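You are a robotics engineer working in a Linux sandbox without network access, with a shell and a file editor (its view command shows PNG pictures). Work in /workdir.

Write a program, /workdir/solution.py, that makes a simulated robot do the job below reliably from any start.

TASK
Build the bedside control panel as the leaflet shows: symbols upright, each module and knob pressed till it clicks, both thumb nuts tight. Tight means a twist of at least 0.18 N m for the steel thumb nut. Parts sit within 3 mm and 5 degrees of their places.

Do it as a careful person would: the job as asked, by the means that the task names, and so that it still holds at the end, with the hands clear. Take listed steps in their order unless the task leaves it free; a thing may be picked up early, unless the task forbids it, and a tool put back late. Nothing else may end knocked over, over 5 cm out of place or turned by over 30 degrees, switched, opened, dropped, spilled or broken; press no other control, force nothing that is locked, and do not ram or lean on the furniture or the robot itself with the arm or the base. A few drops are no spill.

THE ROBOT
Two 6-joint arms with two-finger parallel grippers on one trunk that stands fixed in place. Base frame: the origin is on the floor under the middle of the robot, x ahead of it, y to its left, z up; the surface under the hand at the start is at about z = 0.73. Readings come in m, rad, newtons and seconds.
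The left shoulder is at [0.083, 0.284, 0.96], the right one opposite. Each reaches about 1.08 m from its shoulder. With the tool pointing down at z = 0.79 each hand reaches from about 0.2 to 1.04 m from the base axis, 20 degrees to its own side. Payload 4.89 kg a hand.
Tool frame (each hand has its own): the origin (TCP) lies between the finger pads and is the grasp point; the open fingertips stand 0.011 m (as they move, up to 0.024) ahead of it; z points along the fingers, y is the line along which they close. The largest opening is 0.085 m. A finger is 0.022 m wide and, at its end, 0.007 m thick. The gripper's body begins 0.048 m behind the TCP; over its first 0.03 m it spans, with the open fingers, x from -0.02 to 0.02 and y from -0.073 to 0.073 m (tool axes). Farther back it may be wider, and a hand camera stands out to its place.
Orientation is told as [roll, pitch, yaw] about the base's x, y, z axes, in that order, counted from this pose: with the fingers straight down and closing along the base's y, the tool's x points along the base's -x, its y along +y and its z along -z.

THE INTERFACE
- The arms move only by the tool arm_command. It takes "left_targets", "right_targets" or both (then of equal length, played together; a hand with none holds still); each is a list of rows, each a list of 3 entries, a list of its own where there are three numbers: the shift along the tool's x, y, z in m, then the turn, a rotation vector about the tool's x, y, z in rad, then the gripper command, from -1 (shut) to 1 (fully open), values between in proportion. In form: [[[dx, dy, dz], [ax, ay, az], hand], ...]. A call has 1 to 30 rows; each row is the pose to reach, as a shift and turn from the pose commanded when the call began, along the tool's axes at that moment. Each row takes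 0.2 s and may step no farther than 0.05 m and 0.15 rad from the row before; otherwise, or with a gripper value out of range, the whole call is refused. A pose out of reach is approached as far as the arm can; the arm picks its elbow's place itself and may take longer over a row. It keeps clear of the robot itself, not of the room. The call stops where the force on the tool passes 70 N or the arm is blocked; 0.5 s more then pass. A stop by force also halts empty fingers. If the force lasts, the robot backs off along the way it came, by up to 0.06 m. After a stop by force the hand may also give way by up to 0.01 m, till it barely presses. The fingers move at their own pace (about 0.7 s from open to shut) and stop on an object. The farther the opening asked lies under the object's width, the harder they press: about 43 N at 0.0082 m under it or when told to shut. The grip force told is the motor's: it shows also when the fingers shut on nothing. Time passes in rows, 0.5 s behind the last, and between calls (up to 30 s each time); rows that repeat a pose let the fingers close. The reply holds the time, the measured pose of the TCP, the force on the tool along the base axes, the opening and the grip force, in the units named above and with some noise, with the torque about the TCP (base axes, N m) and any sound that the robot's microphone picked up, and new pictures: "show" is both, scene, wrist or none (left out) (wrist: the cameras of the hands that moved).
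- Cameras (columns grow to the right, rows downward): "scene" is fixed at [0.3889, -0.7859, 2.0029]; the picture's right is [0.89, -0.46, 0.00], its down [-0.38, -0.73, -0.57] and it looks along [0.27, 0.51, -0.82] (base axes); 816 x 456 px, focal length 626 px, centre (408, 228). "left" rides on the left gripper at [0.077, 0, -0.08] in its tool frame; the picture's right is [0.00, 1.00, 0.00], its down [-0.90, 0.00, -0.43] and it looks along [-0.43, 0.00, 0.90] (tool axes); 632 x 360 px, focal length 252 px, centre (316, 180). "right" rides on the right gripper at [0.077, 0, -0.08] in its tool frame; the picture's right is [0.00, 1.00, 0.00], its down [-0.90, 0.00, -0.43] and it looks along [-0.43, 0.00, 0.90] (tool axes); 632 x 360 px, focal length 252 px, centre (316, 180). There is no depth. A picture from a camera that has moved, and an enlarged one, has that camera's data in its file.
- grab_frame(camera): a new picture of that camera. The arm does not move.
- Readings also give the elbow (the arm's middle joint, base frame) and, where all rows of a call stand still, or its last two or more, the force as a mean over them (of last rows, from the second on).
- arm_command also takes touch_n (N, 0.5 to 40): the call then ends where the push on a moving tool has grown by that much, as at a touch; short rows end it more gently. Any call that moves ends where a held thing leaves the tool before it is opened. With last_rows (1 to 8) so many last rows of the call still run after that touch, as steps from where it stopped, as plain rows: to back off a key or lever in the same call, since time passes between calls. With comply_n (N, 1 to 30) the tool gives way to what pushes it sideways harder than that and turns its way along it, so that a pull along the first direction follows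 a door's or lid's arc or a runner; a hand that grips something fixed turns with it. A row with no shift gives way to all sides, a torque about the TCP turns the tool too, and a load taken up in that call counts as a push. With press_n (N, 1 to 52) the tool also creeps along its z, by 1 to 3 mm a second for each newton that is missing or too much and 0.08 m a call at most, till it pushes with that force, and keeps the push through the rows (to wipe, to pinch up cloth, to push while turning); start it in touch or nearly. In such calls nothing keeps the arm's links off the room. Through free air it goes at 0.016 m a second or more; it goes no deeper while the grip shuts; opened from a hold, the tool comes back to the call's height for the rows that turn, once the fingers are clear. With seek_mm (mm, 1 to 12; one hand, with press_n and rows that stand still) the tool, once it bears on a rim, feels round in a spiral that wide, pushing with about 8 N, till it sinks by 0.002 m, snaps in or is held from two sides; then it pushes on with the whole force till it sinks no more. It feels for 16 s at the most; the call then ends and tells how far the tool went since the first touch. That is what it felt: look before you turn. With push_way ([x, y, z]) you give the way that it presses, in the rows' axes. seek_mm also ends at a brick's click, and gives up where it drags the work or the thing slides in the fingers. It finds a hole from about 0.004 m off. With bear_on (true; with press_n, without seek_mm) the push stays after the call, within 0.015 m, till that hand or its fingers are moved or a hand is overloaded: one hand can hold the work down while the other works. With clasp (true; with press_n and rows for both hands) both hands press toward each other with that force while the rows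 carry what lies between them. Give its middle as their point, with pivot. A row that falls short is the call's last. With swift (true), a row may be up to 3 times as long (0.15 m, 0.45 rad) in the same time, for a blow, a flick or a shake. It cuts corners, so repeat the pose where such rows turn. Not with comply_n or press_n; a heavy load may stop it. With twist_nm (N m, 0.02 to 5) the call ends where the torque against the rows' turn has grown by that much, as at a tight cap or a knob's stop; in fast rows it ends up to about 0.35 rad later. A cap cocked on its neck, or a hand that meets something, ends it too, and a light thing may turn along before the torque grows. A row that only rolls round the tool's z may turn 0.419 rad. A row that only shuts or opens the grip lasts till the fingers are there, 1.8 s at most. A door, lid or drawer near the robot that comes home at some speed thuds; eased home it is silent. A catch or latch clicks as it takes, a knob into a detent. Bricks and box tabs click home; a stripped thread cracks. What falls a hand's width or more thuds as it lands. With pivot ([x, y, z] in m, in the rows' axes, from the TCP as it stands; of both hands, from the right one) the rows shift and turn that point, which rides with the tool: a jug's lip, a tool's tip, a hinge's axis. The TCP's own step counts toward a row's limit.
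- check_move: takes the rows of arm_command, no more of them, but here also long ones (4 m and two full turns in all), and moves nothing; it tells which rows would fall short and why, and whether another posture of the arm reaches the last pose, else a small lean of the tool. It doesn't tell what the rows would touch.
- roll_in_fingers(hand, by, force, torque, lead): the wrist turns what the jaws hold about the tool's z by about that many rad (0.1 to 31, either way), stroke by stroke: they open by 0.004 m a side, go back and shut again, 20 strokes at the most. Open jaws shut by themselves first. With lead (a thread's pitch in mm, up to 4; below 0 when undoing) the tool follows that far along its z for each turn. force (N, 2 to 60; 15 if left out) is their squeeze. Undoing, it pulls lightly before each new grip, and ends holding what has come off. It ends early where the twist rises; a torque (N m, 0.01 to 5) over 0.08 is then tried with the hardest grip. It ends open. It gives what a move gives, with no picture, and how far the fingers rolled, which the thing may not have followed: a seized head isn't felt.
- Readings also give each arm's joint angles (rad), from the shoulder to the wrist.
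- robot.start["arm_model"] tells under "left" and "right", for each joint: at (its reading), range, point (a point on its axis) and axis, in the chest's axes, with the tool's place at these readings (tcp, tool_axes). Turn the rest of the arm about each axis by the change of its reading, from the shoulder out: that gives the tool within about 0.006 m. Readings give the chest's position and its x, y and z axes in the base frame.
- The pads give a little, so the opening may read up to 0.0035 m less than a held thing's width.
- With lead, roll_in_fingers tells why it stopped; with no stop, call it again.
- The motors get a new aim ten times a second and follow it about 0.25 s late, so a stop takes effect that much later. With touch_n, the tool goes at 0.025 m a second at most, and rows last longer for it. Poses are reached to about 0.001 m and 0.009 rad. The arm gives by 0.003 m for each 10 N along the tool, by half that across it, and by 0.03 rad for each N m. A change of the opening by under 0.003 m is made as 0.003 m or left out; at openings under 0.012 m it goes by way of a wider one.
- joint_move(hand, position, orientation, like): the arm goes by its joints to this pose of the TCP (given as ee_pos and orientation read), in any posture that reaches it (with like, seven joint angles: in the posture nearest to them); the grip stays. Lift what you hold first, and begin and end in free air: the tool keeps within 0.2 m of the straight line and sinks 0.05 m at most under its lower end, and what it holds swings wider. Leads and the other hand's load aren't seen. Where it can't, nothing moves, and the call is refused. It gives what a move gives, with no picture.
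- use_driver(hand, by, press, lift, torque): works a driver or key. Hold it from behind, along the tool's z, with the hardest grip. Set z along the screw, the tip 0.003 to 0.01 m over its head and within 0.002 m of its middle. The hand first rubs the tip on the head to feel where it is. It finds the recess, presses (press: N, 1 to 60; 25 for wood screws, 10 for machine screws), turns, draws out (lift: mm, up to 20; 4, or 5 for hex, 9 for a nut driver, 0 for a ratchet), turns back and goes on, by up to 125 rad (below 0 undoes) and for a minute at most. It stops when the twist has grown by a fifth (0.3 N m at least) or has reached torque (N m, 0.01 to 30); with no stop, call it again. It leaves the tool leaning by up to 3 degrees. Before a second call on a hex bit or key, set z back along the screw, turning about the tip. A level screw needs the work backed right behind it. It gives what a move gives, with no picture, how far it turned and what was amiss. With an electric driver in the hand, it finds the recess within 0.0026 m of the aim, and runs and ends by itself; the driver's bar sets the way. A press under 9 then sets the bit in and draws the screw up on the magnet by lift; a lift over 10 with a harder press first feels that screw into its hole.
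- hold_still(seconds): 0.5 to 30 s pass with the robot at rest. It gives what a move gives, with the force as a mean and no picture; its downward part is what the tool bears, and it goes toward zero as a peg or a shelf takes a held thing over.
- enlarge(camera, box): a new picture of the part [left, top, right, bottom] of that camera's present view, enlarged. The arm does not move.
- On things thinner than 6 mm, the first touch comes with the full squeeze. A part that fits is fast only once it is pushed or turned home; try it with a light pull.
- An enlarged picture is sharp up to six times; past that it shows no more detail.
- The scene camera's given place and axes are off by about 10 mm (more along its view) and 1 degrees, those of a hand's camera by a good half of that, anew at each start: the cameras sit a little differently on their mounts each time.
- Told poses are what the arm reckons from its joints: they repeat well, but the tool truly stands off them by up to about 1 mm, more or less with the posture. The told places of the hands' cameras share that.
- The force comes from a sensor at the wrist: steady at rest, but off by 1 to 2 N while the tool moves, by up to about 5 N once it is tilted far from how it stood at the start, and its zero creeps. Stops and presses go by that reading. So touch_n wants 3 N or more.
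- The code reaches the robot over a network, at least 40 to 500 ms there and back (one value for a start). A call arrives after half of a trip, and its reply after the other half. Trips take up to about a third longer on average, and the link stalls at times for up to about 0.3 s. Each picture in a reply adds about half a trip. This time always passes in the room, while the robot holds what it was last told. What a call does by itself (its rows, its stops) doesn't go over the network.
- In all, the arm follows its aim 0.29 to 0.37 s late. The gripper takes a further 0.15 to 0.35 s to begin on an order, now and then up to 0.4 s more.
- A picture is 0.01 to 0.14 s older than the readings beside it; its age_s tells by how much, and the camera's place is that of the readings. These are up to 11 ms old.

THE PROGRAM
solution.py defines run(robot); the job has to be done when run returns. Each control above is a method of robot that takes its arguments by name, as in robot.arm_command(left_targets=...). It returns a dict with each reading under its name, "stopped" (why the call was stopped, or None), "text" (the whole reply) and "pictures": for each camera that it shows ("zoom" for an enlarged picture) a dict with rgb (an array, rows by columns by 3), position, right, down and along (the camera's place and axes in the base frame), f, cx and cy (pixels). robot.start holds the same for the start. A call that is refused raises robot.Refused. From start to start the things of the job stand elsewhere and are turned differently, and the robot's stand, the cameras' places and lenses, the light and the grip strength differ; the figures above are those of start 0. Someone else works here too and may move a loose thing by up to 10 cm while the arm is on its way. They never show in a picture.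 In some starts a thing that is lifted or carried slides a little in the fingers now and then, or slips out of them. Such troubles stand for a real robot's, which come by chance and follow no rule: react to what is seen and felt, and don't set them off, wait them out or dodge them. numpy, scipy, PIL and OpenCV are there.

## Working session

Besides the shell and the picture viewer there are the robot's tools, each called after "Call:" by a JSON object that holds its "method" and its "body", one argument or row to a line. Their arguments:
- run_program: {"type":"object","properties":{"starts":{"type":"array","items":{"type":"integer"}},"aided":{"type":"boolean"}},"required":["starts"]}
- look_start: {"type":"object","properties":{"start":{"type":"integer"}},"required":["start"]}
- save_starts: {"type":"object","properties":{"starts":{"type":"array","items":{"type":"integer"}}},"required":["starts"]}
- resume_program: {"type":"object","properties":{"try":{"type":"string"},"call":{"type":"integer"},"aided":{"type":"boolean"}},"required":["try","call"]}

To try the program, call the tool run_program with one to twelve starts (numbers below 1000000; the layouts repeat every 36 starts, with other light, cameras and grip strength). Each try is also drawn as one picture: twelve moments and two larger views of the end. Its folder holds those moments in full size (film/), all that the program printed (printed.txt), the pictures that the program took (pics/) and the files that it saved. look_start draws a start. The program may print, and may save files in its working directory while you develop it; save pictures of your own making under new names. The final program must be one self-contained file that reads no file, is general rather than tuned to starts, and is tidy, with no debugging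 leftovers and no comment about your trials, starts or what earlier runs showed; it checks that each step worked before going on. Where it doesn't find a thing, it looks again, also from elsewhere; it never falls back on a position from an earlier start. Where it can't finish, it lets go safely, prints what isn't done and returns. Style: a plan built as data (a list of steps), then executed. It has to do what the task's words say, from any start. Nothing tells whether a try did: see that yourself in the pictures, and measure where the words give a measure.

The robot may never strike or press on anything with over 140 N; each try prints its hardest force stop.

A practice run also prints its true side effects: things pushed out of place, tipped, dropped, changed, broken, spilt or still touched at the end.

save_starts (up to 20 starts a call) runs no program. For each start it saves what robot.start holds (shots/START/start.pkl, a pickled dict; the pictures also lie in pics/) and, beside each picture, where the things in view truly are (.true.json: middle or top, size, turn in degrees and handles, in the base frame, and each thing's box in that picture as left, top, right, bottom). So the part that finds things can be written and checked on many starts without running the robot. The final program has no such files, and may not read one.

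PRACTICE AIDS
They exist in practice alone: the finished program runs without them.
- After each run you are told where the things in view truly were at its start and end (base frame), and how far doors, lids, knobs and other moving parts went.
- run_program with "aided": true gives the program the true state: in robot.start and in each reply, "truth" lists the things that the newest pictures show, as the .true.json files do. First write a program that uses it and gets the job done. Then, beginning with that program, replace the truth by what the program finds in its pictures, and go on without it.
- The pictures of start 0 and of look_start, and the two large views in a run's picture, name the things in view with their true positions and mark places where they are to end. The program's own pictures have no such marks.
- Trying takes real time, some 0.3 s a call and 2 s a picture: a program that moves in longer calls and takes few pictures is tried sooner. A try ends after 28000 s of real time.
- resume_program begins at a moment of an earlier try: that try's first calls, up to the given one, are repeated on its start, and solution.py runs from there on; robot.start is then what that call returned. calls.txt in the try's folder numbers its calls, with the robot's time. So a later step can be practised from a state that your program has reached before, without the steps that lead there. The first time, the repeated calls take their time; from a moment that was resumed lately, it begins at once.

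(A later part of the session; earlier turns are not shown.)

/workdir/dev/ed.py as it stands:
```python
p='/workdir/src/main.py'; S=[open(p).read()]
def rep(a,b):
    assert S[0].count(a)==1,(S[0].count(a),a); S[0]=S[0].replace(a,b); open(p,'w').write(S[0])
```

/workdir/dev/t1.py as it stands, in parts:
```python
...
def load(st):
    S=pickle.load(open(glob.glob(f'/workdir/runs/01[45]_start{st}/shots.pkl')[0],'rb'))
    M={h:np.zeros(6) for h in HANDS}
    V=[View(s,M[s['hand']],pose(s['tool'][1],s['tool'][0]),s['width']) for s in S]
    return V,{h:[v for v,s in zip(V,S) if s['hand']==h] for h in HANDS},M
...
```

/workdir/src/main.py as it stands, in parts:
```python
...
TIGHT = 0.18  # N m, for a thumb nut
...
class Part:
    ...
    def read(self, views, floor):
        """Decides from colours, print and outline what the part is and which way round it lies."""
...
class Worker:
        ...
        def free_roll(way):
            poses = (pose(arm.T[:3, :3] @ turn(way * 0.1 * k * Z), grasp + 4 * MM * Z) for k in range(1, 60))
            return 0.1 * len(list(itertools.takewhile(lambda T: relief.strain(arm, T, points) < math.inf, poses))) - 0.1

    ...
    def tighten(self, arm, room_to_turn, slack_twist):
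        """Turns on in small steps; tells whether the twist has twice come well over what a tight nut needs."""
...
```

Call:
{"method": "run_program", "body": {
  "starts": [300,301,302,303,304,305,306,307,308,309,310,311],
  "aided": false
}}

```text
start 300: the program ran to its end; ended at 1387 s after 585 calls; force stops 0; side effects: none; picture: runs/041_start300/film.png
truly, at the start (base frame, m): bedside panel base middle [0.782, -0.068, 0.752], turned -90.0 degrees; face plate middle [0.865, -0.469, 0.743], turned 177.0 degrees; reading lamp switch middle [0.766, 0.131, 0.741], turned -52.0 degrees; ceiling light switch middle [0.696, 0.143, 0.741], turned -27.0 degrees; master switch middle [0.841, 0.395, 0.741], turned 88.0 degrees; night light switch middle [0.791, 0.239, 0.741], turned -49.0 degrees; privacy switch middle [0.894, 0.25, 0.741], turned 9.0 degrees; maid call switch middle [0.62, 0.144, 0.741], turned 67.0 degrees; ceiling light switch middle [0.938, 0.341, 0.741], turned 8.0 degrees; reading lamp switch middle [0.983, 0.206, 0.741], turned 1.0 degrees; thermostat module middle [1.058, 0.248, 0.748], turned -27.0 degrees; thermostat knob middle [0.943, -0.026, 0.738], turned 5.0 degrees; socket module middle [0.62, -0.039, 0.744], turned 121.0 degrees; charger module middle [0.935, 0.116, 0.744], turned 160.0 degrees; fan speed module middle [0.773, -0.25, 0.748], turned 5.0 degrees; fan speed knob middle [0.895, -0.111, 0.738], turned 84.0 degrees
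truly, at the end (base frame, m): bedside panel base middle [0.782, -0.068, 0.752], turned -90.0 degrees; face plate middle [0.782, -0.067, 0.769], turned 90.0 degrees; reading lamp switch middle [0.748, -0.157, 0.756], turned -90.0 degrees; ceiling light switch middle [0.748, -0.004, 0.756], turned -90.0 degrees; master switch middle [0.748, -0.029, 0.756], turned -90.0 degrees; night light switch middle [0.748, -0.055, 0.756], turned -90.0 degrees; privacy switch middle [0.748, -0.08, 0.756], turned -90.0 degrees; maid call switch middle [0.748, -0.106, 0.756], turned -90.0 degrees; ceiling light switch middle [0.748, -0.131, 0.756], turned -90.0 degrees; reading lamp switch middle [0.748, 0.022, 0.756], turned -90.0 degrees; thermostat module middle [0.816, 0.009, 0.761], turned -90.0 degrees; thermostat knob middle [0.816, 0.009, 0.779], turned -39.0 degrees; socket module middle [0.816, -0.042, 0.756], turned 90.0 degrees; charger module middle [0.816, -0.093, 0.756], turned -90.0 degrees; fan speed module middle [0.816, -0.144, 0.76], turned -90.0 degrees; fan speed knob middle [0.816, -0.144, 0.778], turned 55.0 degrees
Trying again: the thermostat module is no longer where it was.
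The panel is built.

start 301: the program ran to its end; ended at 1178 s after 553 calls; force stops 0; side effects: none; picture: runs/041_start301/film.png
truly, at the start (base frame, m): bedside panel base middle [0.629, -0.081, 0.752], turned -49.0 degrees; face plate middle [0.522, -0.429, 0.743], turned -172.0 degrees; reading lamp switch middle [0.627, 0.127, 0.741], turned -159.0 degrees; ceiling light switch middle [0.696, 0.205, 0.741], turned 156.0 degrees; master switch middle [0.556, 0.252, 0.741], turned -169.0 degrees; night light switch middle [0.558, 0.337, 0.741], turned -11.0 degrees; privacy switch middle [0.545, 0.13, 0.741], turned 138.0 degrees; maid call switch middle [0.642, 0.323, 0.741], turned -46.0 degrees; ceiling light switch middle [0.635, 0.219, 0.741], turned -19.0 degrees; reading lamp switch middle [0.475, 0.273, 0.741], turned 28.0 degrees; thermostat module middle [0.677, 0.429, 0.748], turned -167.0 degrees; thermostat knob middle [0.453, -0.208, 0.738], turned -76.0 degrees; socket module middle [0.842, 0.184, 0.744], turned 4.0 degrees; charger module middle [0.815, 0.283, 0.744], turned 154.0 degrees; fan speed module middle [0.732, 0.138, 0.748], turned -176.0 degrees; fan speed knob middle [0.378, -0.193, 0.738], turned -45.0 degrees
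truly, at the end (base frame, m): bedside panel base middle [0.629, -0.081, 0.752], turned -49.0 degrees; face plate middle [0.629, -0.08, 0.769], turned 131.0 degrees; reading lamp switch middle [0.662, -0.17, 0.756], turned -49.0 degrees; ceiling light switch middle [0.645, -0.151, 0.756], turned -49.0 degrees; master switch middle [0.578, -0.074, 0.756], turned -49.0 degrees; night light switch middle [0.595, -0.094, 0.756], turned -49.0 degrees; privacy switch middle [0.612, -0.113, 0.756], turned -49.0 degrees; maid call switch middle [0.629, -0.132, 0.756], turned -49.0 degrees; ceiling light switch middle [0.561, -0.055, 0.756], turned -49.0 degrees; reading lamp switch middle [0.545, -0.036, 0.756], turned -49.0 degrees; thermostat module middle [0.604, -0.001, 0.76], turned -49.0 degrees; thermostat knob middle [0.604, -0.001, 0.778], turned -29.0 degrees; socket module middle [0.638, -0.039, 0.756], turned -49.0 degrees; charger module middle [0.671, -0.078, 0.756], turned -49.0 degrees; fan speed module middle [0.705, -0.116, 0.76], turned -49.0 degrees; fan speed knob middle [0.705, -0.116, 0.778], turned -34.0 degrees
The panel is built.

start 302: the program ran to its end; ended at 1108 s after 527 calls; force stops 0; side effects: none; picture: runs/041_start302/film.png
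truly, at the start (base frame, m): bedside panel base middle [0.534, -0.025, 0.752], turned 173.0 degrees; face plate middle [0.577, -0.404, 0.743], turned -115.0 degrees; reading lamp switch middle [0.704, 0.192, 0.741], turned -37.0 degrees; ceiling light switch middle [0.611, 0.14, 0.741], turned 119.0 degrees; master switch middle [0.74, 0.112, 0.741], turned -135.0 degrees; night light switch middle [0.534, 0.168, 0.741], turned 81.0 degrees; privacy switch middle [0.607, -0.201, 0.741], turned -127.0 degrees; maid call switch middle [0.425, 0.17, 0.741], turned -4.0 degrees; ceiling light switch middle [0.483, 0.109, 0.741], turned 164.0 degrees; reading lamp switch middle [0.458, 0.392, 0.741], turned 175.0 degrees; thermostat module middle [0.351, 0.202, 0.748], turned -54.0 degrees; thermostat knob middle [0.417, -0.149, 0.738], turned 68.0 degrees; socket module middle [0.734, 0.374, 0.744], turned 53.0 degrees; charger module middle [0.629, 0.263, 0.744], turned -58.0 degrees; fan speed module middle [0.758, 0.019, 0.748], turned 114.0 degrees; fan speed knob middle [0.72, -0.135, 0.738], turned -159.0 degrees
truly, at the end (base frame, m): bedside panel base middle [0.534, -0.025, 0.752], turned 173.0 degrees; face plate middle [0.534, -0.025, 0.769], turned 173.0 degrees; reading lamp switch middle [0.626, -0.001, 0.756], turned 173.0 degrees; ceiling light switch middle [0.474, 0.016, 0.756], turned 173.0 degrees; master switch middle [0.576, 0.004, 0.756], turned 173.0 degrees; night light switch middle [0.55, 0.007, 0.756], turned 173.0 degrees; privacy switch middle [0.525, 0.01, 0.756], turned 173.0 degrees; maid call switch middle [0.5, 0.013, 0.756], turned 173.0 degrees; ceiling light switch middle [0.601, 0.002, 0.756], turned 174.0 degrees; reading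 lamp switch middle [0.449, 0.019, 0.756], turned 173.0 degrees; thermostat module middle [0.606, -0.067, 0.76], turned 174.0 degrees; thermostat knob middle [0.606, -0.067, 0.778], turned 88.0 degrees; socket module middle [0.555, -0.062, 0.756], turned -7.0 degrees; charger module middle [0.505, -0.056, 0.756], turned 173.0 degrees; fan speed module middle [0.454, -0.05, 0.76], turned 173.0 degrees; fan speed knob middle [0.454, -0.05, 0.778], turned -164.0 degrees
The panel is built.

start 303: the program ran to its end; ended at 1054 s after 539 calls; force stops 0; side effects: none; picture: runs/041_start303/film.png
truly, at the start (base frame, m): bedside panel base middle [0.62, -0.01, 0.752], turned -2.0 degrees; face plate middle [0.621, -0.387, 0.743], turned 172.0 degrees; reading lamp switch middle [0.776, -0.172, 0.741], turned 3.0 degrees; ceiling light switch middle [0.767, 0.289, 0.741], turned 163.0 degrees; master switch middle [0.696, 0.316, 0.741], turned 178.0 degrees; night light switch middle [0.494, 0.316, 0.741], turned 55.0 degrees; privacy switch middle [0.957, 0.227, 0.741], turned 129.0 degrees; maid call switch middle [0.62, 0.219, 0.741], turned 89.0 degrees; ceiling light switch middle [0.547, 0.39, 0.741], turned 177.0 degrees; reading lamp switch middle [0.518, 0.224, 0.741], turned 38.0 degrees; thermostat module middle [0.804, 0.132, 0.748], turned -174.0 degrees; thermostat knob middle [0.844, -0.094, 0.738], turned 102.0 degrees; socket module middle [0.704, 0.138, 0.744], turned 136.0 degrees; charger module middle [0.511, 0.114, 0.744], turned -1.0 degrees; fan speed module middle [0.605, 0.142, 0.748], turned 18.0 degrees; fan speed knob middle [0.453, -0.158, 0.738], turned 73.0 degrees
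truly, at the end (base frame, m): bedside panel base middle [0.62, -0.01, 0.752], turned -2.0 degrees; face plate middle [0.621, -0.01, 0.769], turned 178.0 degrees; reading lamp switch middle [0.53, -0.041, 0.756], turned -2.0 degrees; ceiling light switch middle [0.683, -0.047, 0.756], turned -3.0 degrees; master switch middle [0.581, -0.043, 0.756], turned -2.0 degrees; night light switch middle [0.606, -0.044, 0.756], turned -2.0 degrees; privacy switch middle [0.632, -0.045, 0.756], turned -2.0 degrees; maid call switch middle [0.657, -0.046, 0.756], turned -2.0 degrees; ceiling light switch middle [0.555, -0.042, 0.756], turned -2.0 degrees; reading lamp switch middle [0.708, -0.048, 0.756], turned -2.0 degrees; thermostat module middle [0.545, 0.027, 0.761], turned -2.0 degrees; thermostat knob middle [0.545, 0.027, 0.779], turned 64.0 degrees; socket module middle [0.596, 0.024, 0.756], turned -2.0 degrees; charger module middle [0.647, 0.022, 0.756], turned -2.0 degrees; fan speed module middle [0.698, 0.021, 0.76], turned -2.0 degrees; fan speed knob middle [0.698, 0.021, 0.778], turned 41.0 degrees
The panel is built.

start 304: the program ran to its end; ended at 1225 s after 582 calls; force stops 0; side effects: none; picture: runs/041_start304/film.png
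truly, at the start (base frame, m): bedside panel base middle [0.64, -0.066, 0.752], turned 42.0 degrees; face plate middle [0.799, -0.425, 0.743], turned 166.0 degrees; reading lamp switch middle [0.844, -0.086, 0.741], turned -30.0 degrees; ceiling light switch middle [0.601, 0.145, 0.741], turned -75.0 degrees; master switch middle [0.91, 0.391, 0.741], turned 136.0 degrees; night light switch middle [0.883, 0.17, 0.741], turned -177.0 degrees; privacy switch middle [0.725, 0.165, 0.741], turned -173.0 degrees; maid call switch middle [0.785, 0.254, 0.741], turned 84.0 degrees; ceiling light switch middle [0.702, 0.276, 0.741], turned -53.0 degrees; reading lamp switch middle [0.838, 0.325, 0.741], turned -100.0 degrees; thermostat module middle [0.84, 0.077, 0.748], turned -27.0 degrees; thermostat knob middle [0.614, -0.257, 0.738], turned -102.0 degrees; socket module middle [1.067, 0.247, 0.744], turned -93.0 degrees; charger module middle [0.96, 0.304, 0.744], turned 97.0 degrees; fan speed module middle [0.961, -0.035, 0.748], turned -106.0 degrees; fan speed knob middle [0.971, -0.12, 0.738], turned 79.0 degrees
truly, at the end (base frame, m): bedside panel base middle [0.639, -0.066, 0.752], turned 41.0 degrees; face plate middle [0.64, -0.066, 0.769], turned -139.0 degrees; reading lamp switch middle [0.594, -0.151, 0.756], turned 41.0 degrees; ceiling light switch middle [0.613, -0.134, 0.756], turned 42.0 degrees; master switch middle [0.633, -0.117, 0.756], turned 41.0 degrees; night light switch middle [0.652, -0.101, 0.756], turned 41.0 degrees; privacy switch middle [0.671, -0.084, 0.756], turned 41.0 degrees; maid call switch middle [0.69, -0.067, 0.756], turned 41.0 degrees; ceiling light switch middle [0.71, -0.05, 0.756], turned 41.0 degrees; reading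 lamp switch middle [0.729, -0.034, 0.756], turned 41.0 degrees; thermostat module middle [0.559, -0.091, 0.76], turned 41.0 degrees; thermostat knob middle [0.559, -0.091, 0.778], turned -61.0 degrees; socket module middle [0.598, -0.057, 0.756], turned -139.0 degrees; charger module middle [0.636, -0.024, 0.756], turned 41.0 degrees; fan speed module middle [0.675, 0.009, 0.76], turned 41.0 degrees; fan speed knob middle [0.675, 0.009, 0.778], turned 31.0 degrees
The panel is built.

start 305: the program ran to its end; ended at 1184 s after 578 calls; force stops 0; side effects: none; picture: runs/041_start305/film.png
truly, at the start (base frame, m): bedside panel base middle [0.732, -0.068, 0.752], turned -90.0 degrees; face plate middle [0.782, -0.43, 0.743], turned -132.0 degrees; reading lamp switch middle [0.783, 0.268, 0.741], turned 178.0 degrees; ceiling light switch middle [0.79, 0.183, 0.741], turned -128.0 degrees; master switch middle [0.881, 0.274, 0.741], turned -77.0 degrees; night light switch middle [0.584, 0.084, 0.741], turned -116.0 degrees; privacy switch middle [0.802, 0.124, 0.744], turned -75.0 degrees; maid call switch middle [0.741, 0.447, 0.741], turned 42.0 degrees; ceiling light switch middle [0.864, 0.199, 0.741], turned 138.0 degrees; reading lamp switch middle [0.563, 0.348, 0.741], turned -77.0 degrees; thermostat module middle [0.974, 0.251, 0.748], turned -67.0 degrees; thermostat knob middle [0.857, -0.162, 0.738], turned 59.0 degrees; socket module middle [0.849, 0.04, 0.744], turned 177.0 degrees; charger module middle [0.626, 0.243, 0.744], turned 133.0 degrees; fan speed module middle [0.89, -0.075, 0.748], turned -2.0 degrees; fan speed knob middle [0.587, 0.023, 0.738], turned -131.0 degrees
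truly, at the end (base frame, m): bedside panel base middle [0.732, -0.068, 0.752], turned -90.0 degrees; face plate middle [0.731, -0.068, 0.769], turned -90.0 degrees; reading lamp switch middle [0.698, 0.022, 0.756], turned -90.0 degrees; ceiling light switch middle [0.698, -0.004, 0.756], turned -90.0 degrees; master switch middle [0.698, -0.029, 0.756], turned -90.0 degrees; night light switch middle [0.698, -0.055, 0.756], turned -90.0 degrees; privacy switch middle [0.698, -0.08, 0.756], turned -90.0 degrees; maid call switch middle [0.697, -0.106, 0.756], turned -90.0 degrees; ceiling light switch middle [0.697, -0.131, 0.756], turned -89.0 degrees; reading lamp switch middle [0.697, -0.157, 0.756], turned -90.0 degrees; thermostat module middle [0.766, 0.009, 0.76], turned -91.0 degrees; thermostat knob middle [0.766, 0.009, 0.778], turned -6.0 degrees; socket module middle [0.766, -0.042, 0.756], turned 90.0 degrees; charger module middle [0.766, -0.093, 0.756], turned -90.0 degrees; fan speed module middle [0.765, -0.144, 0.76], turned -91.0 degrees; fan speed knob middle [0.765, -0.144, 0.778], turned -66.0 degrees
The panel is built.

start 306: the program ran to its end; ended at 1284 s after 541 calls; force stops 0; side effects: none; picture: runs/041_start306/film.png
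truly, at the start (base frame, m): bedside panel base middle [0.563, -0.084, 0.752], turned -90.0 degrees; face plate middle [0.697, -0.465, 0.743], turned 157.0 degrees; reading lamp switch middle [0.437, 0.255, 0.741], turned -66.0 degrees; ceiling light switch middle [0.371, 0.087, 0.741], turned 172.0 degrees; master switch middle [0.63, 0.406, 0.741], turned 16.0 degrees; night light switch middle [0.501, 0.291, 0.741], turned -12.0 degrees; privacy switch middle [0.734, 0.157, 0.741], turned 33.0 degrees; maid call switch middle [0.515, 0.199, 0.741], turned -110.0 degrees; ceiling light switch middle [0.432, 0.049, 0.741], turned 25.0 degrees; reading lamp switch middle [0.499, 0.098, 0.741], turned -56.0 degrees; thermostat module middle [0.711, 0.35, 0.748], turned -114.0 degrees; thermostat knob middle [0.709, -0.019, 0.738], turned -125.0 degrees; socket module middle [0.788, 0.24, 0.744], turned 38.0 degrees; charger module middle [0.658, 0.156, 0.744], turned 100.0 degrees; fan speed module middle [0.71, 0.084, 0.748], turned 14.0 degrees; fan speed knob middle [0.56, -0.277, 0.738], turned -17.0 degrees
truly, at the end (base frame, m): bedside panel base middle [0.563, -0.084, 0.752], turned -90.0 degrees; face plate middle [0.562, -0.085, 0.769], turned 89.0 degrees; reading lamp switch middle [0.529, 0.005, 0.756], turned -90.0 degrees; ceiling light switch middle [0.529, -0.021, 0.756], turned -91.0 degrees; master switch middle [0.529, -0.046, 0.756], turned -90.0 degrees; night light switch middle [0.529, -0.072, 0.756], turned -90.0 degrees; privacy switch middle [0.529, -0.097, 0.756], turned -91.0 degrees; maid call switch middle [0.528, -0.123, 0.756], turned -90.0 degrees; ceiling light switch middle [0.528, -0.148, 0.756], turned -90.0 degrees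; reading lamp switch middle [0.528, -0.174, 0.756], turned -90.0 degrees; thermostat module middle [0.597, -0.008, 0.76], turned -90.0 degrees; thermostat knob middle [0.597, -0.008, 0.778], turned -155.0 degrees; socket module middle [0.597, -0.059, 0.756], turned 90.0 degrees; charger module middle [0.597, -0.11, 0.756], turned -91.0 degrees; fan speed module middle [0.596, -0.161, 0.76], turned -91.0 degrees; fan speed knob middle [0.596, -0.161, 0.778], turned 37.0 degrees
The panel is built.

start 307: the program ran to its end; ended at 1298 s after 596 calls; force stops 0; side effects: none; picture: runs/041_start307/film.png
truly, at the start (base frame, m): bedside panel base middle [0.785, -0.06, 0.752], turned -89.0 degrees; face plate middle [0.665, -0.437, 0.743], turned -171.0 degrees; reading lamp switch middle [0.949, 0.201, 0.741], turned -83.0 degrees; ceiling light switch middle [0.886, 0.314, 0.741], turned -103.0 degrees; master switch middle [0.82, 0.271, 0.741], turned 32.0 degrees; night light switch middle [1.027, 0.255, 0.741], turned 168.0 degrees; privacy switch middle [0.703, 0.188, 0.741], turned 147.0 degrees; maid call switch middle [0.856, 0.156, 0.741], turned 171.0 degrees; ceiling light switch middle [0.71, 0.26, 0.741], turned -5.0 degrees; reading lamp switch middle [0.742, 0.395, 0.741], turned 9.0 degrees; thermostat module middle [0.652, 0.309, 0.748], turned -5.0 degrees; thermostat knob middle [0.902, -0.128, 0.738], turned 22.0 degrees; socket module middle [0.649, 0.054, 0.744], turned -51.0 degrees; charger module middle [0.547, 0.116, 0.744], turned 64.0 degrees; fan speed module middle [0.969, -0.044, 0.748], turned 99.0 degrees; fan speed knob middle [0.904, -0.075, 0.738], turned -104.0 degrees
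truly, at the end (base frame, m): bedside panel base middle [0.785, -0.06, 0.752], turned -89.0 degrees; face plate middle [0.785, -0.06, 0.769], turned -89.0 degrees; reading lamp switch middle [0.753, -0.15, 0.756], turned -89.0 degrees; ceiling light switch middle [0.752, -0.124, 0.756], turned -89.0 degrees; master switch middle [0.75, -0.022, 0.756], turned -89.0 degrees; night light switch middle [0.751, -0.048, 0.756], turned -89.0 degrees; privacy switch middle [0.751, -0.073, 0.756], turned -89.0 degrees; maid call switch middle [0.752, -0.099, 0.756], turned -89.0 degrees; ceiling light switch middle [0.75, 0.003, 0.756], turned -90.0 degrees; reading lamp switch middle [0.75, 0.029, 0.756], turned -89.0 degrees; thermostat module middle [0.818, 0.017, 0.76], turned -89.0 degrees; thermostat knob middle [0.818, 0.017, 0.778], turned -63.0 degrees; socket module middle [0.819, -0.034, 0.756], turned -89.0 degrees; charger module middle [0.819, -0.085, 0.756], turned -89.0 degrees; fan speed module middle [0.82, -0.136, 0.76], turned -89.0 degrees; fan speed knob middle [0.82, -0.136, 0.778], turned -108.0 degrees
Trying again: the fan speed module is no longer where it was.
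The panel is built.

start 308: the program ran to its end; ended at 1286 s after 559 calls; force stops 0; side effects: none; picture: runs/041_start308/film.png
truly, at the start (base frame, m): bedside panel base middle [0.682, -0.068, 0.752], turned -90.0 degrees; face plate middle [0.903, -0.459, 0.743], turned -54.0 degrees; reading lamp switch middle [0.707, 0.186, 0.741], turned 92.0 degrees; ceiling light switch middle [0.476, 0.272, 0.741], turned 162.0 degrees; master switch middle [0.95, 0.269, 0.741], turned 91.0 degrees; night light switch middle [0.614, 0.104, 0.741], turned 90.0 degrees; privacy switch middle [0.854, -0.045, 0.741], turned -166.0 degrees; maid call switch middle [0.689, 0.323, 0.741], turned -113.0 degrees; ceiling light switch middle [0.599, 0.229, 0.741], turned -55.0 degrees; reading lamp switch middle [0.844, 0.247, 0.741], turned 8.0 degrees; thermostat module middle [0.603, 0.161, 0.748], turned 83.0 degrees; thermostat knob middle [0.524, -0.043, 0.738], turned -143.0 degrees; socket module middle [0.521, 0.062, 0.744], turned 100.0 degrees; charger module middle [0.768, 0.407, 0.744], turned -121.0 degrees; fan speed module middle [0.778, 0.31, 0.748], turned -92.0 degrees; fan speed knob middle [0.665, -0.319, 0.738], turned 60.0 degrees
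truly, at the end (base frame, m): bedside panel base middle [0.681, -0.068, 0.752], turned -90.0 degrees; face plate middle [0.681, -0.067, 0.769], turned -90.0 degrees; reading lamp switch middle [0.647, 0.022, 0.756], turned -90.0 degrees; ceiling light switch middle [0.647, -0.004, 0.756], turned -90.0 degrees; master switch middle [0.647, -0.029, 0.756], turned -90.0 degrees; night light switch middle [0.647, -0.055, 0.756], turned -90.0 degrees; privacy switch middle [0.647, -0.08, 0.756], turned -90.0 degrees; maid call switch middle [0.647, -0.106, 0.756], turned -90.0 degrees; ceiling light switch middle [0.648, -0.131, 0.756], turned -90.0 degrees; reading lamp switch middle [0.648, -0.157, 0.756], turned -90.0 degrees; thermostat module middle [0.715, 0.009, 0.761], turned -90.0 degrees; thermostat knob middle [0.715, 0.009, 0.779], turned -135.0 degrees; socket module middle [0.715, -0.042, 0.756], turned 90.0 degrees; charger module middle [0.715, -0.093, 0.756], turned -90.0 degrees; fan speed module middle [0.716, -0.144, 0.761], turned -90.0 degrees; fan speed knob middle [0.716, -0.144, 0.778], turned 58.0 degrees
The panel is built.

start 309: the program ran to its end; ended at 1129 s after 547 calls; force stops 0; side effects: none; picture: runs/041_start309/film.png
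truly, at the start (base frame, m): bedside panel base middle [0.534, -0.058, 0.752], turned 6.0 degrees; face plate middle [0.664, -0.469, 0.743], turned -29.0 degrees; reading lamp switch middle [0.442, 0.072, 0.741], turned -77.0 degrees; ceiling light switch middle [0.52, 0.224, 0.741], turned 81.0 degrees; master switch middle [0.818, 0.244, 0.741], turned -129.0 degrees; night light switch middle [0.703, 0.082, 0.741], turned 96.0 degrees; privacy switch middle [0.764, -0.104, 0.741], turned -147.0 degrees; maid call switch middle [0.409, 0.124, 0.741], turned -87.0 degrees; ceiling light switch middle [0.416, 0.261, 0.741], turned -65.0 degrees; reading lamp switch middle [0.71, 0.326, 0.741], turned 34.0 degrees; thermostat module middle [0.523, 0.129, 0.748], turned 48.0 degrees; thermostat knob middle [0.59, -0.237, 0.738], turned -149.0 degrees; socket module middle [0.676, 0.195, 0.744], turned -94.0 degrees; charger module middle [0.621, 0.274, 0.744], turned -22.0 degrees; fan speed module middle [0.749, -0.005, 0.748], turned 102.0 degrees; fan speed knob middle [0.742, -0.172, 0.738], turned 2.0 degrees
truly, at the end (base frame, m): bedside panel base middle [0.534, -0.058, 0.752], turned 5.0 degrees; face plate middle [0.535, -0.058, 0.769], turned 5.0 degrees; reading lamp switch middle [0.626, -0.083, 0.756], turned 5.0 degrees; ceiling light switch middle [0.474, -0.098, 0.756], turned 6.0 degrees; master switch middle [0.499, -0.096, 0.756], turned 5.0 degrees; night light switch middle [0.525, -0.093, 0.756], turned 5.0 degrees; privacy switch middle [0.55, -0.091, 0.756], turned 5.0 degrees; maid call switch middle [0.575, -0.088, 0.756], turned 5.0 degrees; ceiling light switch middle [0.601, -0.086, 0.756], turned 5.0 degrees; reading lamp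 switch middle [0.448, -0.1, 0.756], turned 5.0 degrees; thermostat module middle [0.455, -0.031, 0.761], turned 5.0 degrees; thermostat knob middle [0.455, -0.031, 0.779], turned -109.0 degrees; socket module middle [0.506, -0.027, 0.756], turned -175.0 degrees; charger module middle [0.556, -0.022, 0.756], turned 5.0 degrees; fan speed module middle [0.607, -0.017, 0.76], turned 6.0 degrees; fan speed knob middle [0.607, -0.017, 0.778], turned -22.0 degrees
The panel is built.

start 310: the program ran to its end; ended at 1072 s after 536 calls; force stops 0; side effects: none; picture: runs/041_start310/film.png
truly, at the start (base frame, m): bedside panel base middle [0.682, -0.068, 0.752], turned -90.0 degrees; face plate middle [0.734, -0.472, 0.743], turned -34.0 degrees; reading lamp switch middle [0.829, -0.046, 0.741], turned -3.0 degrees; ceiling light switch middle [0.467, 0.273, 0.741], turned 96.0 degrees; master switch middle [0.745, 0.229, 0.741], turned 147.0 degrees; night light switch middle [0.834, 0.269, 0.741], turned 73.0 degrees; privacy switch middle [0.543, -0.038, 0.741], turned -89.0 degrees; maid call switch middle [0.611, 0.106, 0.741], turned 81.0 degrees; ceiling light switch middle [0.534, 0.363, 0.741], turned -11.0 degrees; reading lamp switch middle [0.666, 0.159, 0.741], turned -73.0 degrees; thermostat module middle [0.726, 0.301, 0.748], turned 23.0 degrees; thermostat knob middle [0.659, -0.294, 0.738], turned 86.0 degrees; socket module middle [0.823, -0.189, 0.744], turned 44.0 degrees; charger module middle [0.57, 0.224, 0.744], turned 5.0 degrees; fan speed module middle [0.884, 0.152, 0.748], turned -88.0 degrees; fan speed knob middle [0.714, -0.259, 0.738], turned 130.0 degrees
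truly, at the end (base frame, m): bedside panel base middle [0.681, -0.067, 0.752], turned -90.0 degrees; face plate middle [0.681, -0.067, 0.769], turned -90.0 degrees; reading lamp switch middle [0.647, 0.022, 0.756], turned -90.0 degrees; ceiling light switch middle [0.647, -0.004, 0.756], turned -89.0 degrees; master switch middle [0.647, -0.029, 0.756], turned -90.0 degrees; night light switch middle [0.647, -0.055, 0.756], turned -90.0 degrees; privacy switch middle [0.647, -0.08, 0.756], turned -90.0 degrees; maid call switch middle [0.647, -0.106, 0.756], turned -90.0 degrees; ceiling light switch middle [0.647, -0.131, 0.756], turned -90.0 degrees; reading lamp switch middle [0.647, -0.157, 0.756], turned -89.0 degrees; thermostat module middle [0.715, 0.009, 0.76], turned -90.0 degrees; thermostat knob middle [0.715, 0.009, 0.778], turned 87.0 degrees; socket module middle [0.715, -0.042, 0.756], turned 90.0 degrees; charger module middle [0.715, -0.093, 0.756], turned -90.0 degrees; fan speed module middle [0.715, -0.144, 0.761], turned -90.0 degrees; fan speed knob middle [0.715, -0.144, 0.779], turned 69.0 degrees
The panel is built.

start 311: the program ran to its end; ended at 1129 s after 546 calls; force stops 0; side effects: none; picture: runs/041_start311/film.png
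truly, at the start (base frame, m): bedside panel base middle [0.679, 0.017, 0.752], turned 96.0 degrees; face plate middle [0.669, -0.391, 0.743], turned 19.0 degrees; reading lamp switch middle [0.653, 0.396, 0.741], turned 116.0 degrees; ceiling light switch middle [0.59, 0.246, 0.741], turned -171.0 degrees; master switch middle [0.715, 0.243, 0.741], turned -179.0 degrees; night light switch middle [0.505, 0.424, 0.741], turned 164.0 degrees; privacy switch middle [0.851, 0.111, 0.741], turned 51.0 degrees; maid call switch middle [0.462, 0.253, 0.741], turned 87.0 degrees; ceiling light switch middle [0.794, 0.2, 0.741], turned 105.0 degrees; reading lamp switch middle [0.651, 0.205, 0.741], turned -168.0 degrees; thermostat module middle [0.942, 0.29, 0.748], turned -98.0 degrees; thermostat knob middle [0.485, -0.146, 0.738], turned 74.0 degrees; socket module middle [0.885, 0.421, 0.744], turned 56.0 degrees; charger module middle [0.753, 0.361, 0.744], turned 38.0 degrees; fan speed module middle [0.843, -0.058, 0.748], turned 139.0 degrees; fan speed knob middle [0.519, 0.035, 0.738], turned -30.0 degrees
truly, at the end (base frame, m): bedside panel base middle [0.678, 0.016, 0.752], turned 95.0 degrees; face plate middle [0.678, 0.016, 0.769], turned 95.0 degrees; reading lamp switch middle [0.704, 0.108, 0.756], turned 95.0 degrees; ceiling light switch middle [0.718, -0.044, 0.756], turned 95.0 degrees; master switch middle [0.715, -0.019, 0.756], turned 95.0 degrees; night light switch middle [0.713, 0.006, 0.756], turned 95.0 degrees; privacy switch middle [0.711, 0.032, 0.756], turned 95.0 degrees; maid call switch middle [0.708, 0.057, 0.756], turned 96.0 degrees; ceiling light switch middle [0.706, 0.083, 0.756], turned 96.0 degrees; reading lamp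 switch middle [0.72, -0.07, 0.756], turned 96.0 degrees; thermostat module middle [0.651, -0.063, 0.76], turned 95.0 degrees; thermostat knob middle [0.651, -0.063, 0.778], turned -151.0 degrees; socket module middle [0.647, -0.013, 0.756], turned 95.0 degrees; charger module middle [0.642, 0.038, 0.756], turned 95.0 degrees; fan speed module middle [0.637, 0.089, 0.76], turned 96.0 degrees; fan speed knob middle [0.637, 0.089, 0.778], turned -49.0 degrees
Trying again: the thermostat knob slipped out of the fingers.
The panel is built.
```

```bash
cd /workdir; ls runs/041_start300 | head -20; ls runs/041_start300/film | head -30; ls runs/041_start300/pics | wc -l; tail -5 runs/041_start300/calls.txt | cut -c1-250
```

```text
calls.txt
film
film.png
pics
printed.txt
solution.py
00_0s.png
01_36s.png
02_84s.png
03_114s.png
04_243s.png
05_336s.png
06_470s.png
07_649s.png
08_897s.png
09_1051s.png
10_1236s.png
11_1387s.png
286
581 1378.7 s arm_command
582 1380.1 s arm_command
583 1380.3 s enlarge
584 1385.3 s arm_command
585 1387.3 s arm_command
```

View /workdir/runs/041_start311/film.png

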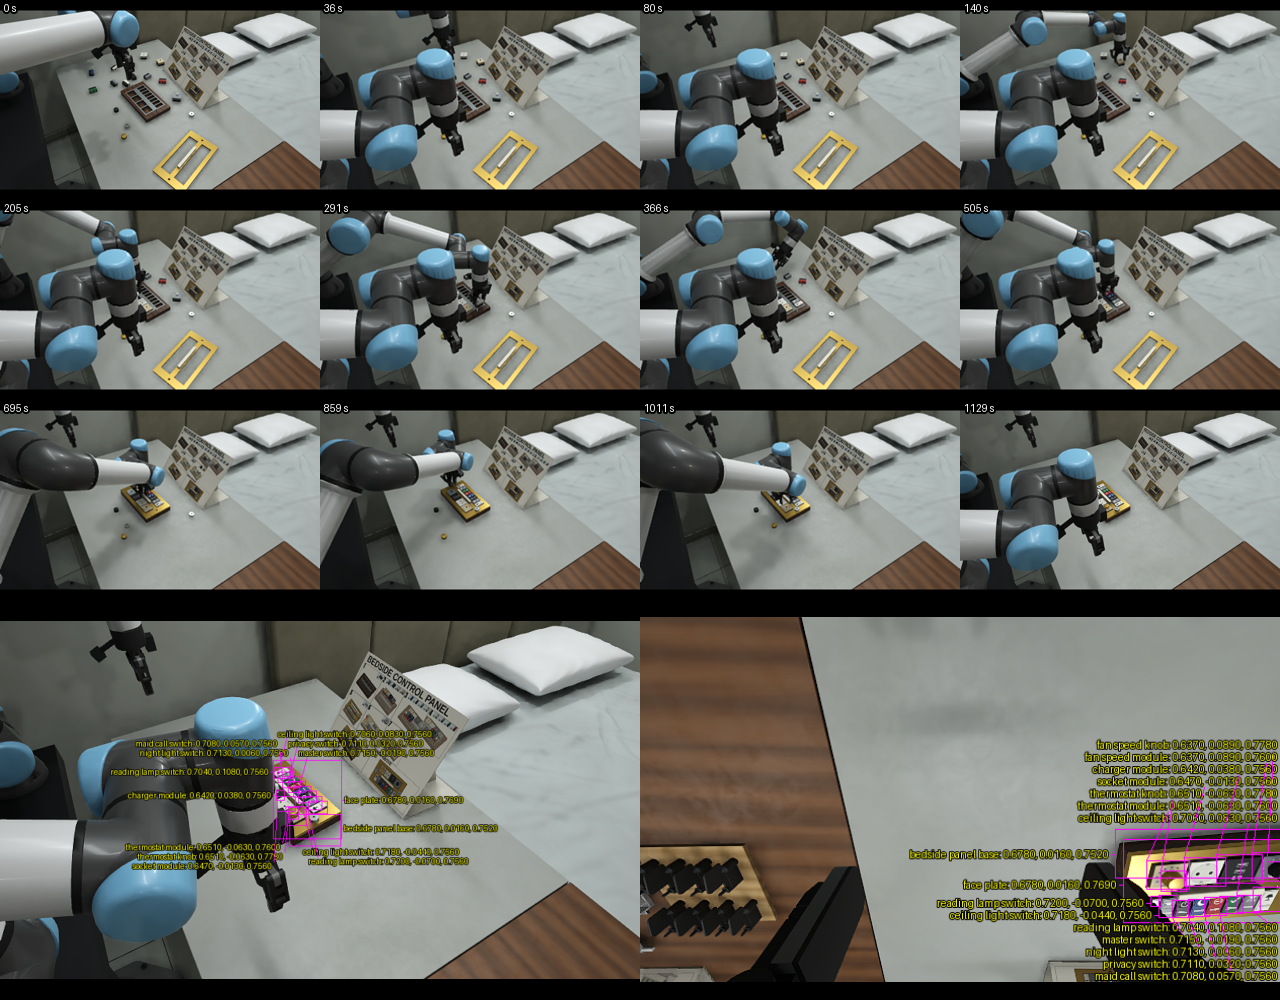

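```bash
cd /workdir; ls runs/041_start300/pics | tail -8; cat > dev/ends.py <<'EOF'
import sys, glob, cv2, numpy as np
ims=[]
for d in sorted(glob.glob('runs/'+sys.argv[1])):
    f=[p for p in sorted(glob.glob(d+'/pics/*')) if p.endswith(('left.png','right.png','left.jpg','right.jpg'))][-1]
    im=cv2.imread(f); cv2.putText(im,d[5:],(4,18),0,.6,(0,255,255),2); ims.append(im)
while len(ims)%3: ims.append(0*ims[0])
cv2.imwrite('dev/ends.png',np.vstack([np.hstack(ims[i:i+3]) for i in range(0,len(ims),3)]))
EOF
python dev/ends.py '041*'
```

```text
624_zoom.json
624_zoom.png
629_right.json
629_right.png
630_right.json
630_right.png
637_zoom.json
637_zoom.png
```

View /workdir/dev/ends.png

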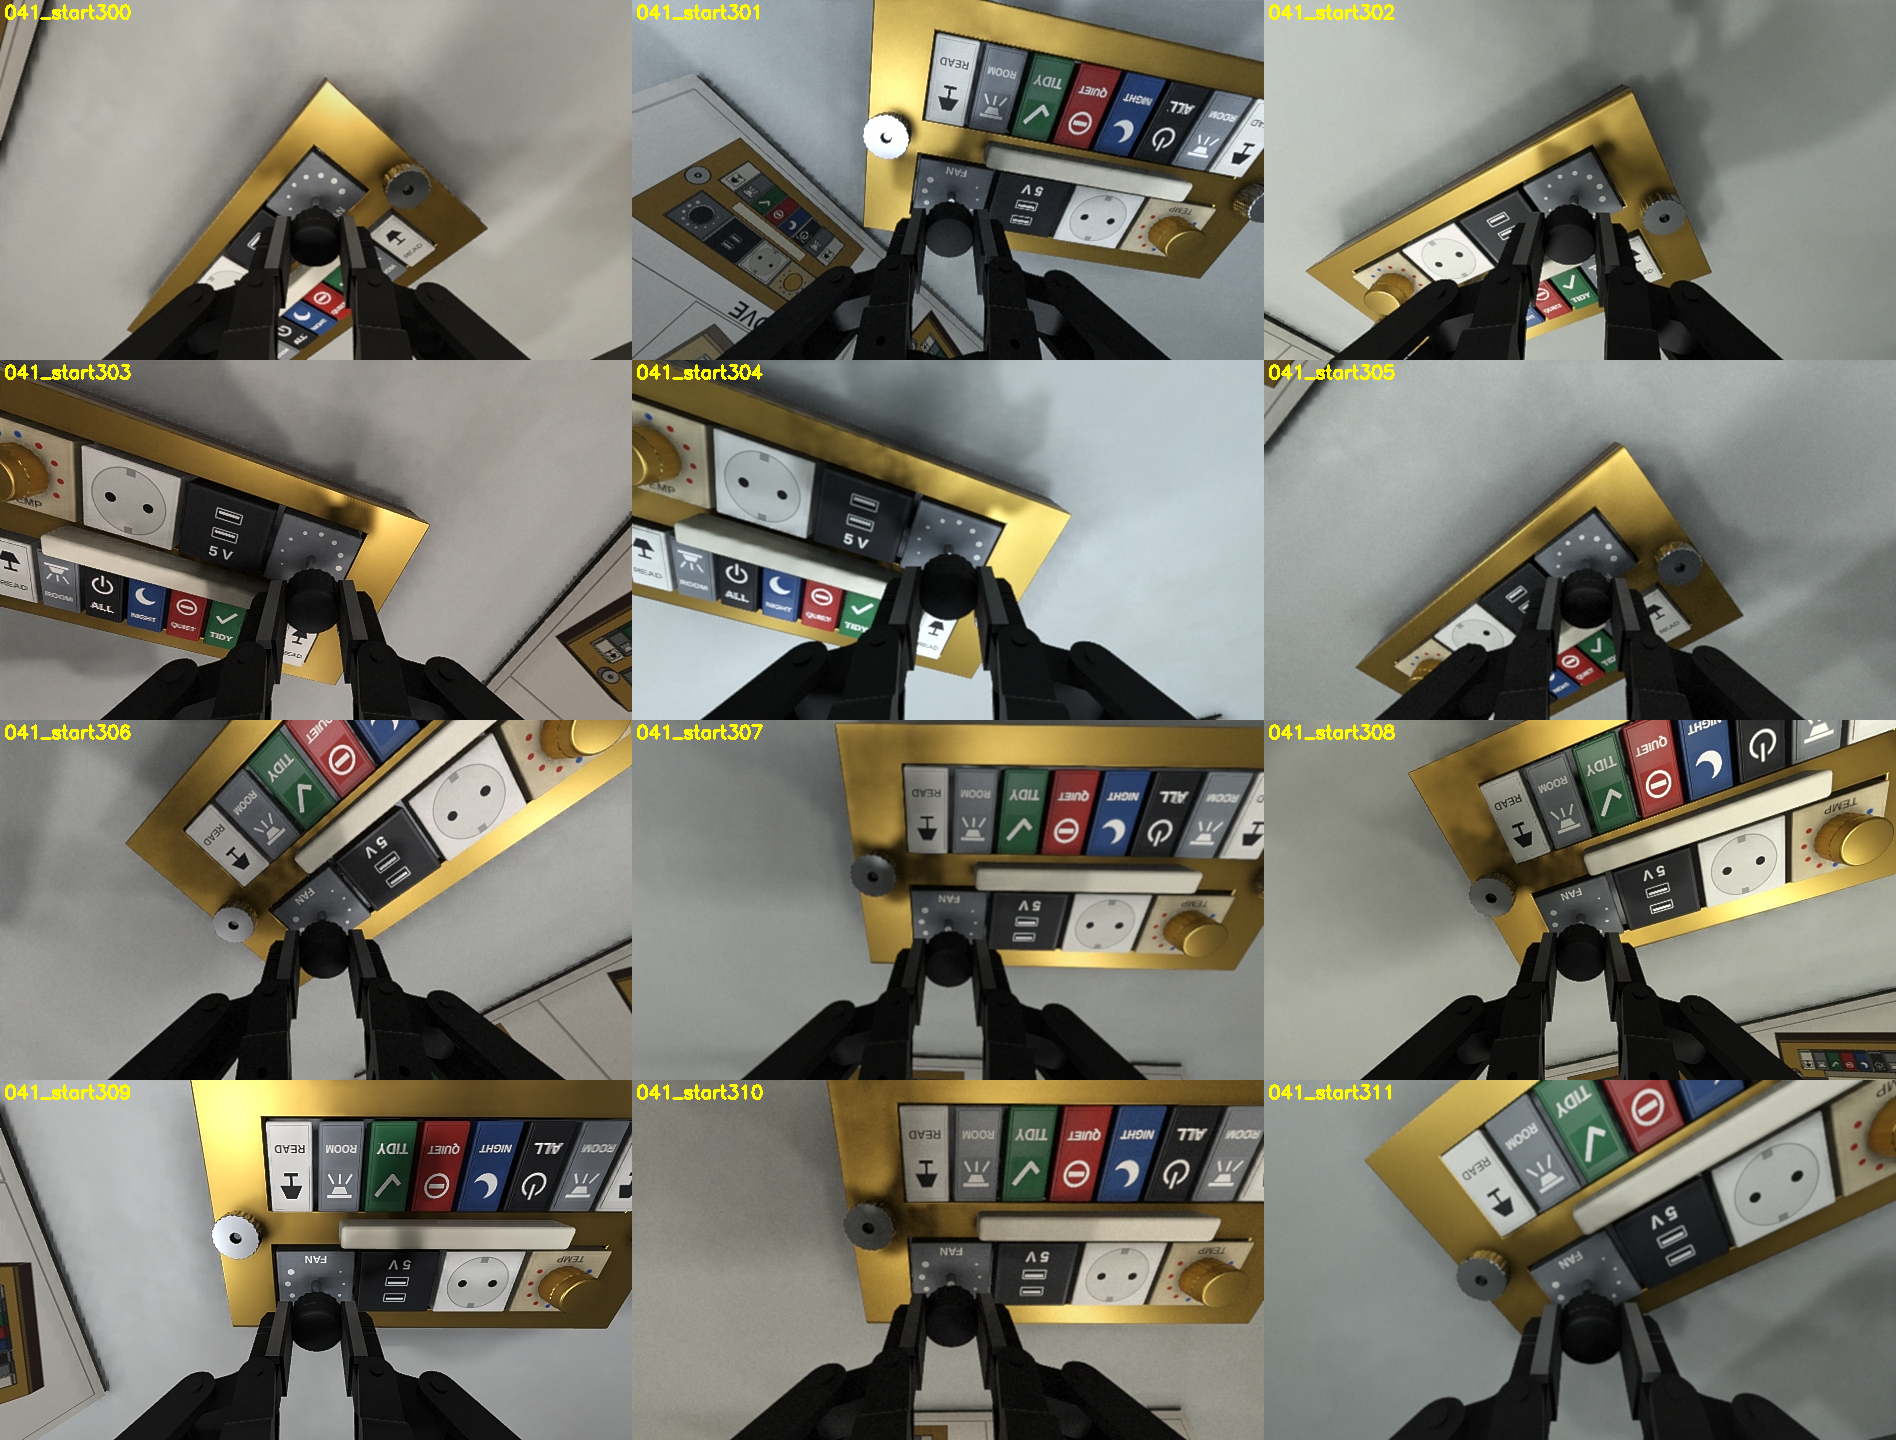

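```bash
cd /workdir; cat runs/041_start300/pics/637_zoom.json; echo; cd dev; python - <<'EOF'
from ed import rep
rep('''            if arm.stopped and self.tighten(arm, free_roll(1), slack_twist):
                return
''','''            if arm.stopped and (twist := self.tighten(arm, free_roll(1), slack_twist)) > 1.4 * TIGHT:
                print(f'A thumb nut is tight at {twist:.2f} N m.')
                return
''')
rep('''        """Turns on in small steps; tells whether the twist has twice come well over what a tight nut needs."""''',
    '''        """Turns on in small steps; returns the greatest twist that was reached twice."""''')
rep('''        return sorted(twists)[-2] > 1.4 * TIGHT
''','''        return sorted(twists)[-2]
''')
EOF
cd ..; diff dev/main_v9.py src/main.py
```

```text
{"position": [0.8703, -0.2055, 0.8982], "right": [-0.7693, -0.6385, 0.0177], "down": [-0.5592, 0.6867, 0.4644], "along": [-0.3088, 0.3474, -0.8854], "f": 503.9, "cx": 317.4, "cy": 126.0, "age_s": 0.127}
1870c1870,1871
<             if arm.stopped and self.tighten(arm, free_roll(1), slack_twist):
---
>             if arm.stopped and (twist := self.tighten(arm, free_roll(1), slack_twist)) > 1.4 * TIGHT:
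>                 print(f'A thumb nut is tight at {twist:.2f} N m.')
1877c1878
<         """Turns on in small steps; tells whether the twist has twice come well over what a tight nut needs."""
---
>         """Turns on in small steps; returns the greatest twist that was reached twice."""
1884c1885
<         return sorted(twists)[-2] > 1.4 * TIGHT
---
>         return sorted(twists)[-2]
```

```bash
cd /workdir; cat > dev/nuts.py <<'EOF'
import sys, glob, json, cv2, numpy as np
# usage: nuts.py RUN start:x,y,yaw ...
run=sys.argv[1]; tiles=[]
for a in sys.argv[2:]:
    s,r=a.split(':'); x,y,yaw=map(float,r.split(',')); d=f'runs/{run}_start{s}'
    for sx in (-.12,.12):
        p=np.array([x+sx*np.cos(np.radians(yaw)),y+sx*np.sin(np.radians(yaw)),.775])
        for f in sorted(glob.glob(d+'/pics/*zoom.json'),key=lambda f:-int(f.split('/')[-1].split('_')[0])):
            c=json.load(open(f)); v=p-c['position']; z=v@c['along']
            u=np.array([c['cx']+c['f']*(v@c['right'])/z,c['cy']+c['f']*(v@c['down'])/z])
            if abs(u-[316,180]).max()<45 and z>0:
                im=cv2.imread(f[:-4]+'png')[70:290,196:436].copy(); break
        else: im=np.zeros((220,240,3),np.uint8)
        cv2.putText(im,f'{s} {sx:+}',(4,18),0,.6,(0,0,255),2); tiles.append(im)
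while len(tiles)%6: tiles.append(0*tiles[0])
cv2.imwrite('dev/nuts.png',np.vstack([np.hstack(tiles[i:i+6]) for i in range(0,len(tiles),6)]))
EOF
python dev/nuts.py 041 300:.782,-.068,-90 301:.629,-.081,-49 302:.534,-.025,173 303:.62,-.01,-2 304:.639,-.066,41 305:.732,-.068,-90 306:.563,-.084,-90 307:.785,-.06,-89 308:.681,-.068,-90 309:.534,-.058,5 310:.681,-.067,-90 311:.678,.016,95; cp src/main.py dev/main_v10.py; cp src/main.py solution.py; python -c "import ast;ast.parse(open('solution.py').read());print('ok')"
```

```text
ok
```

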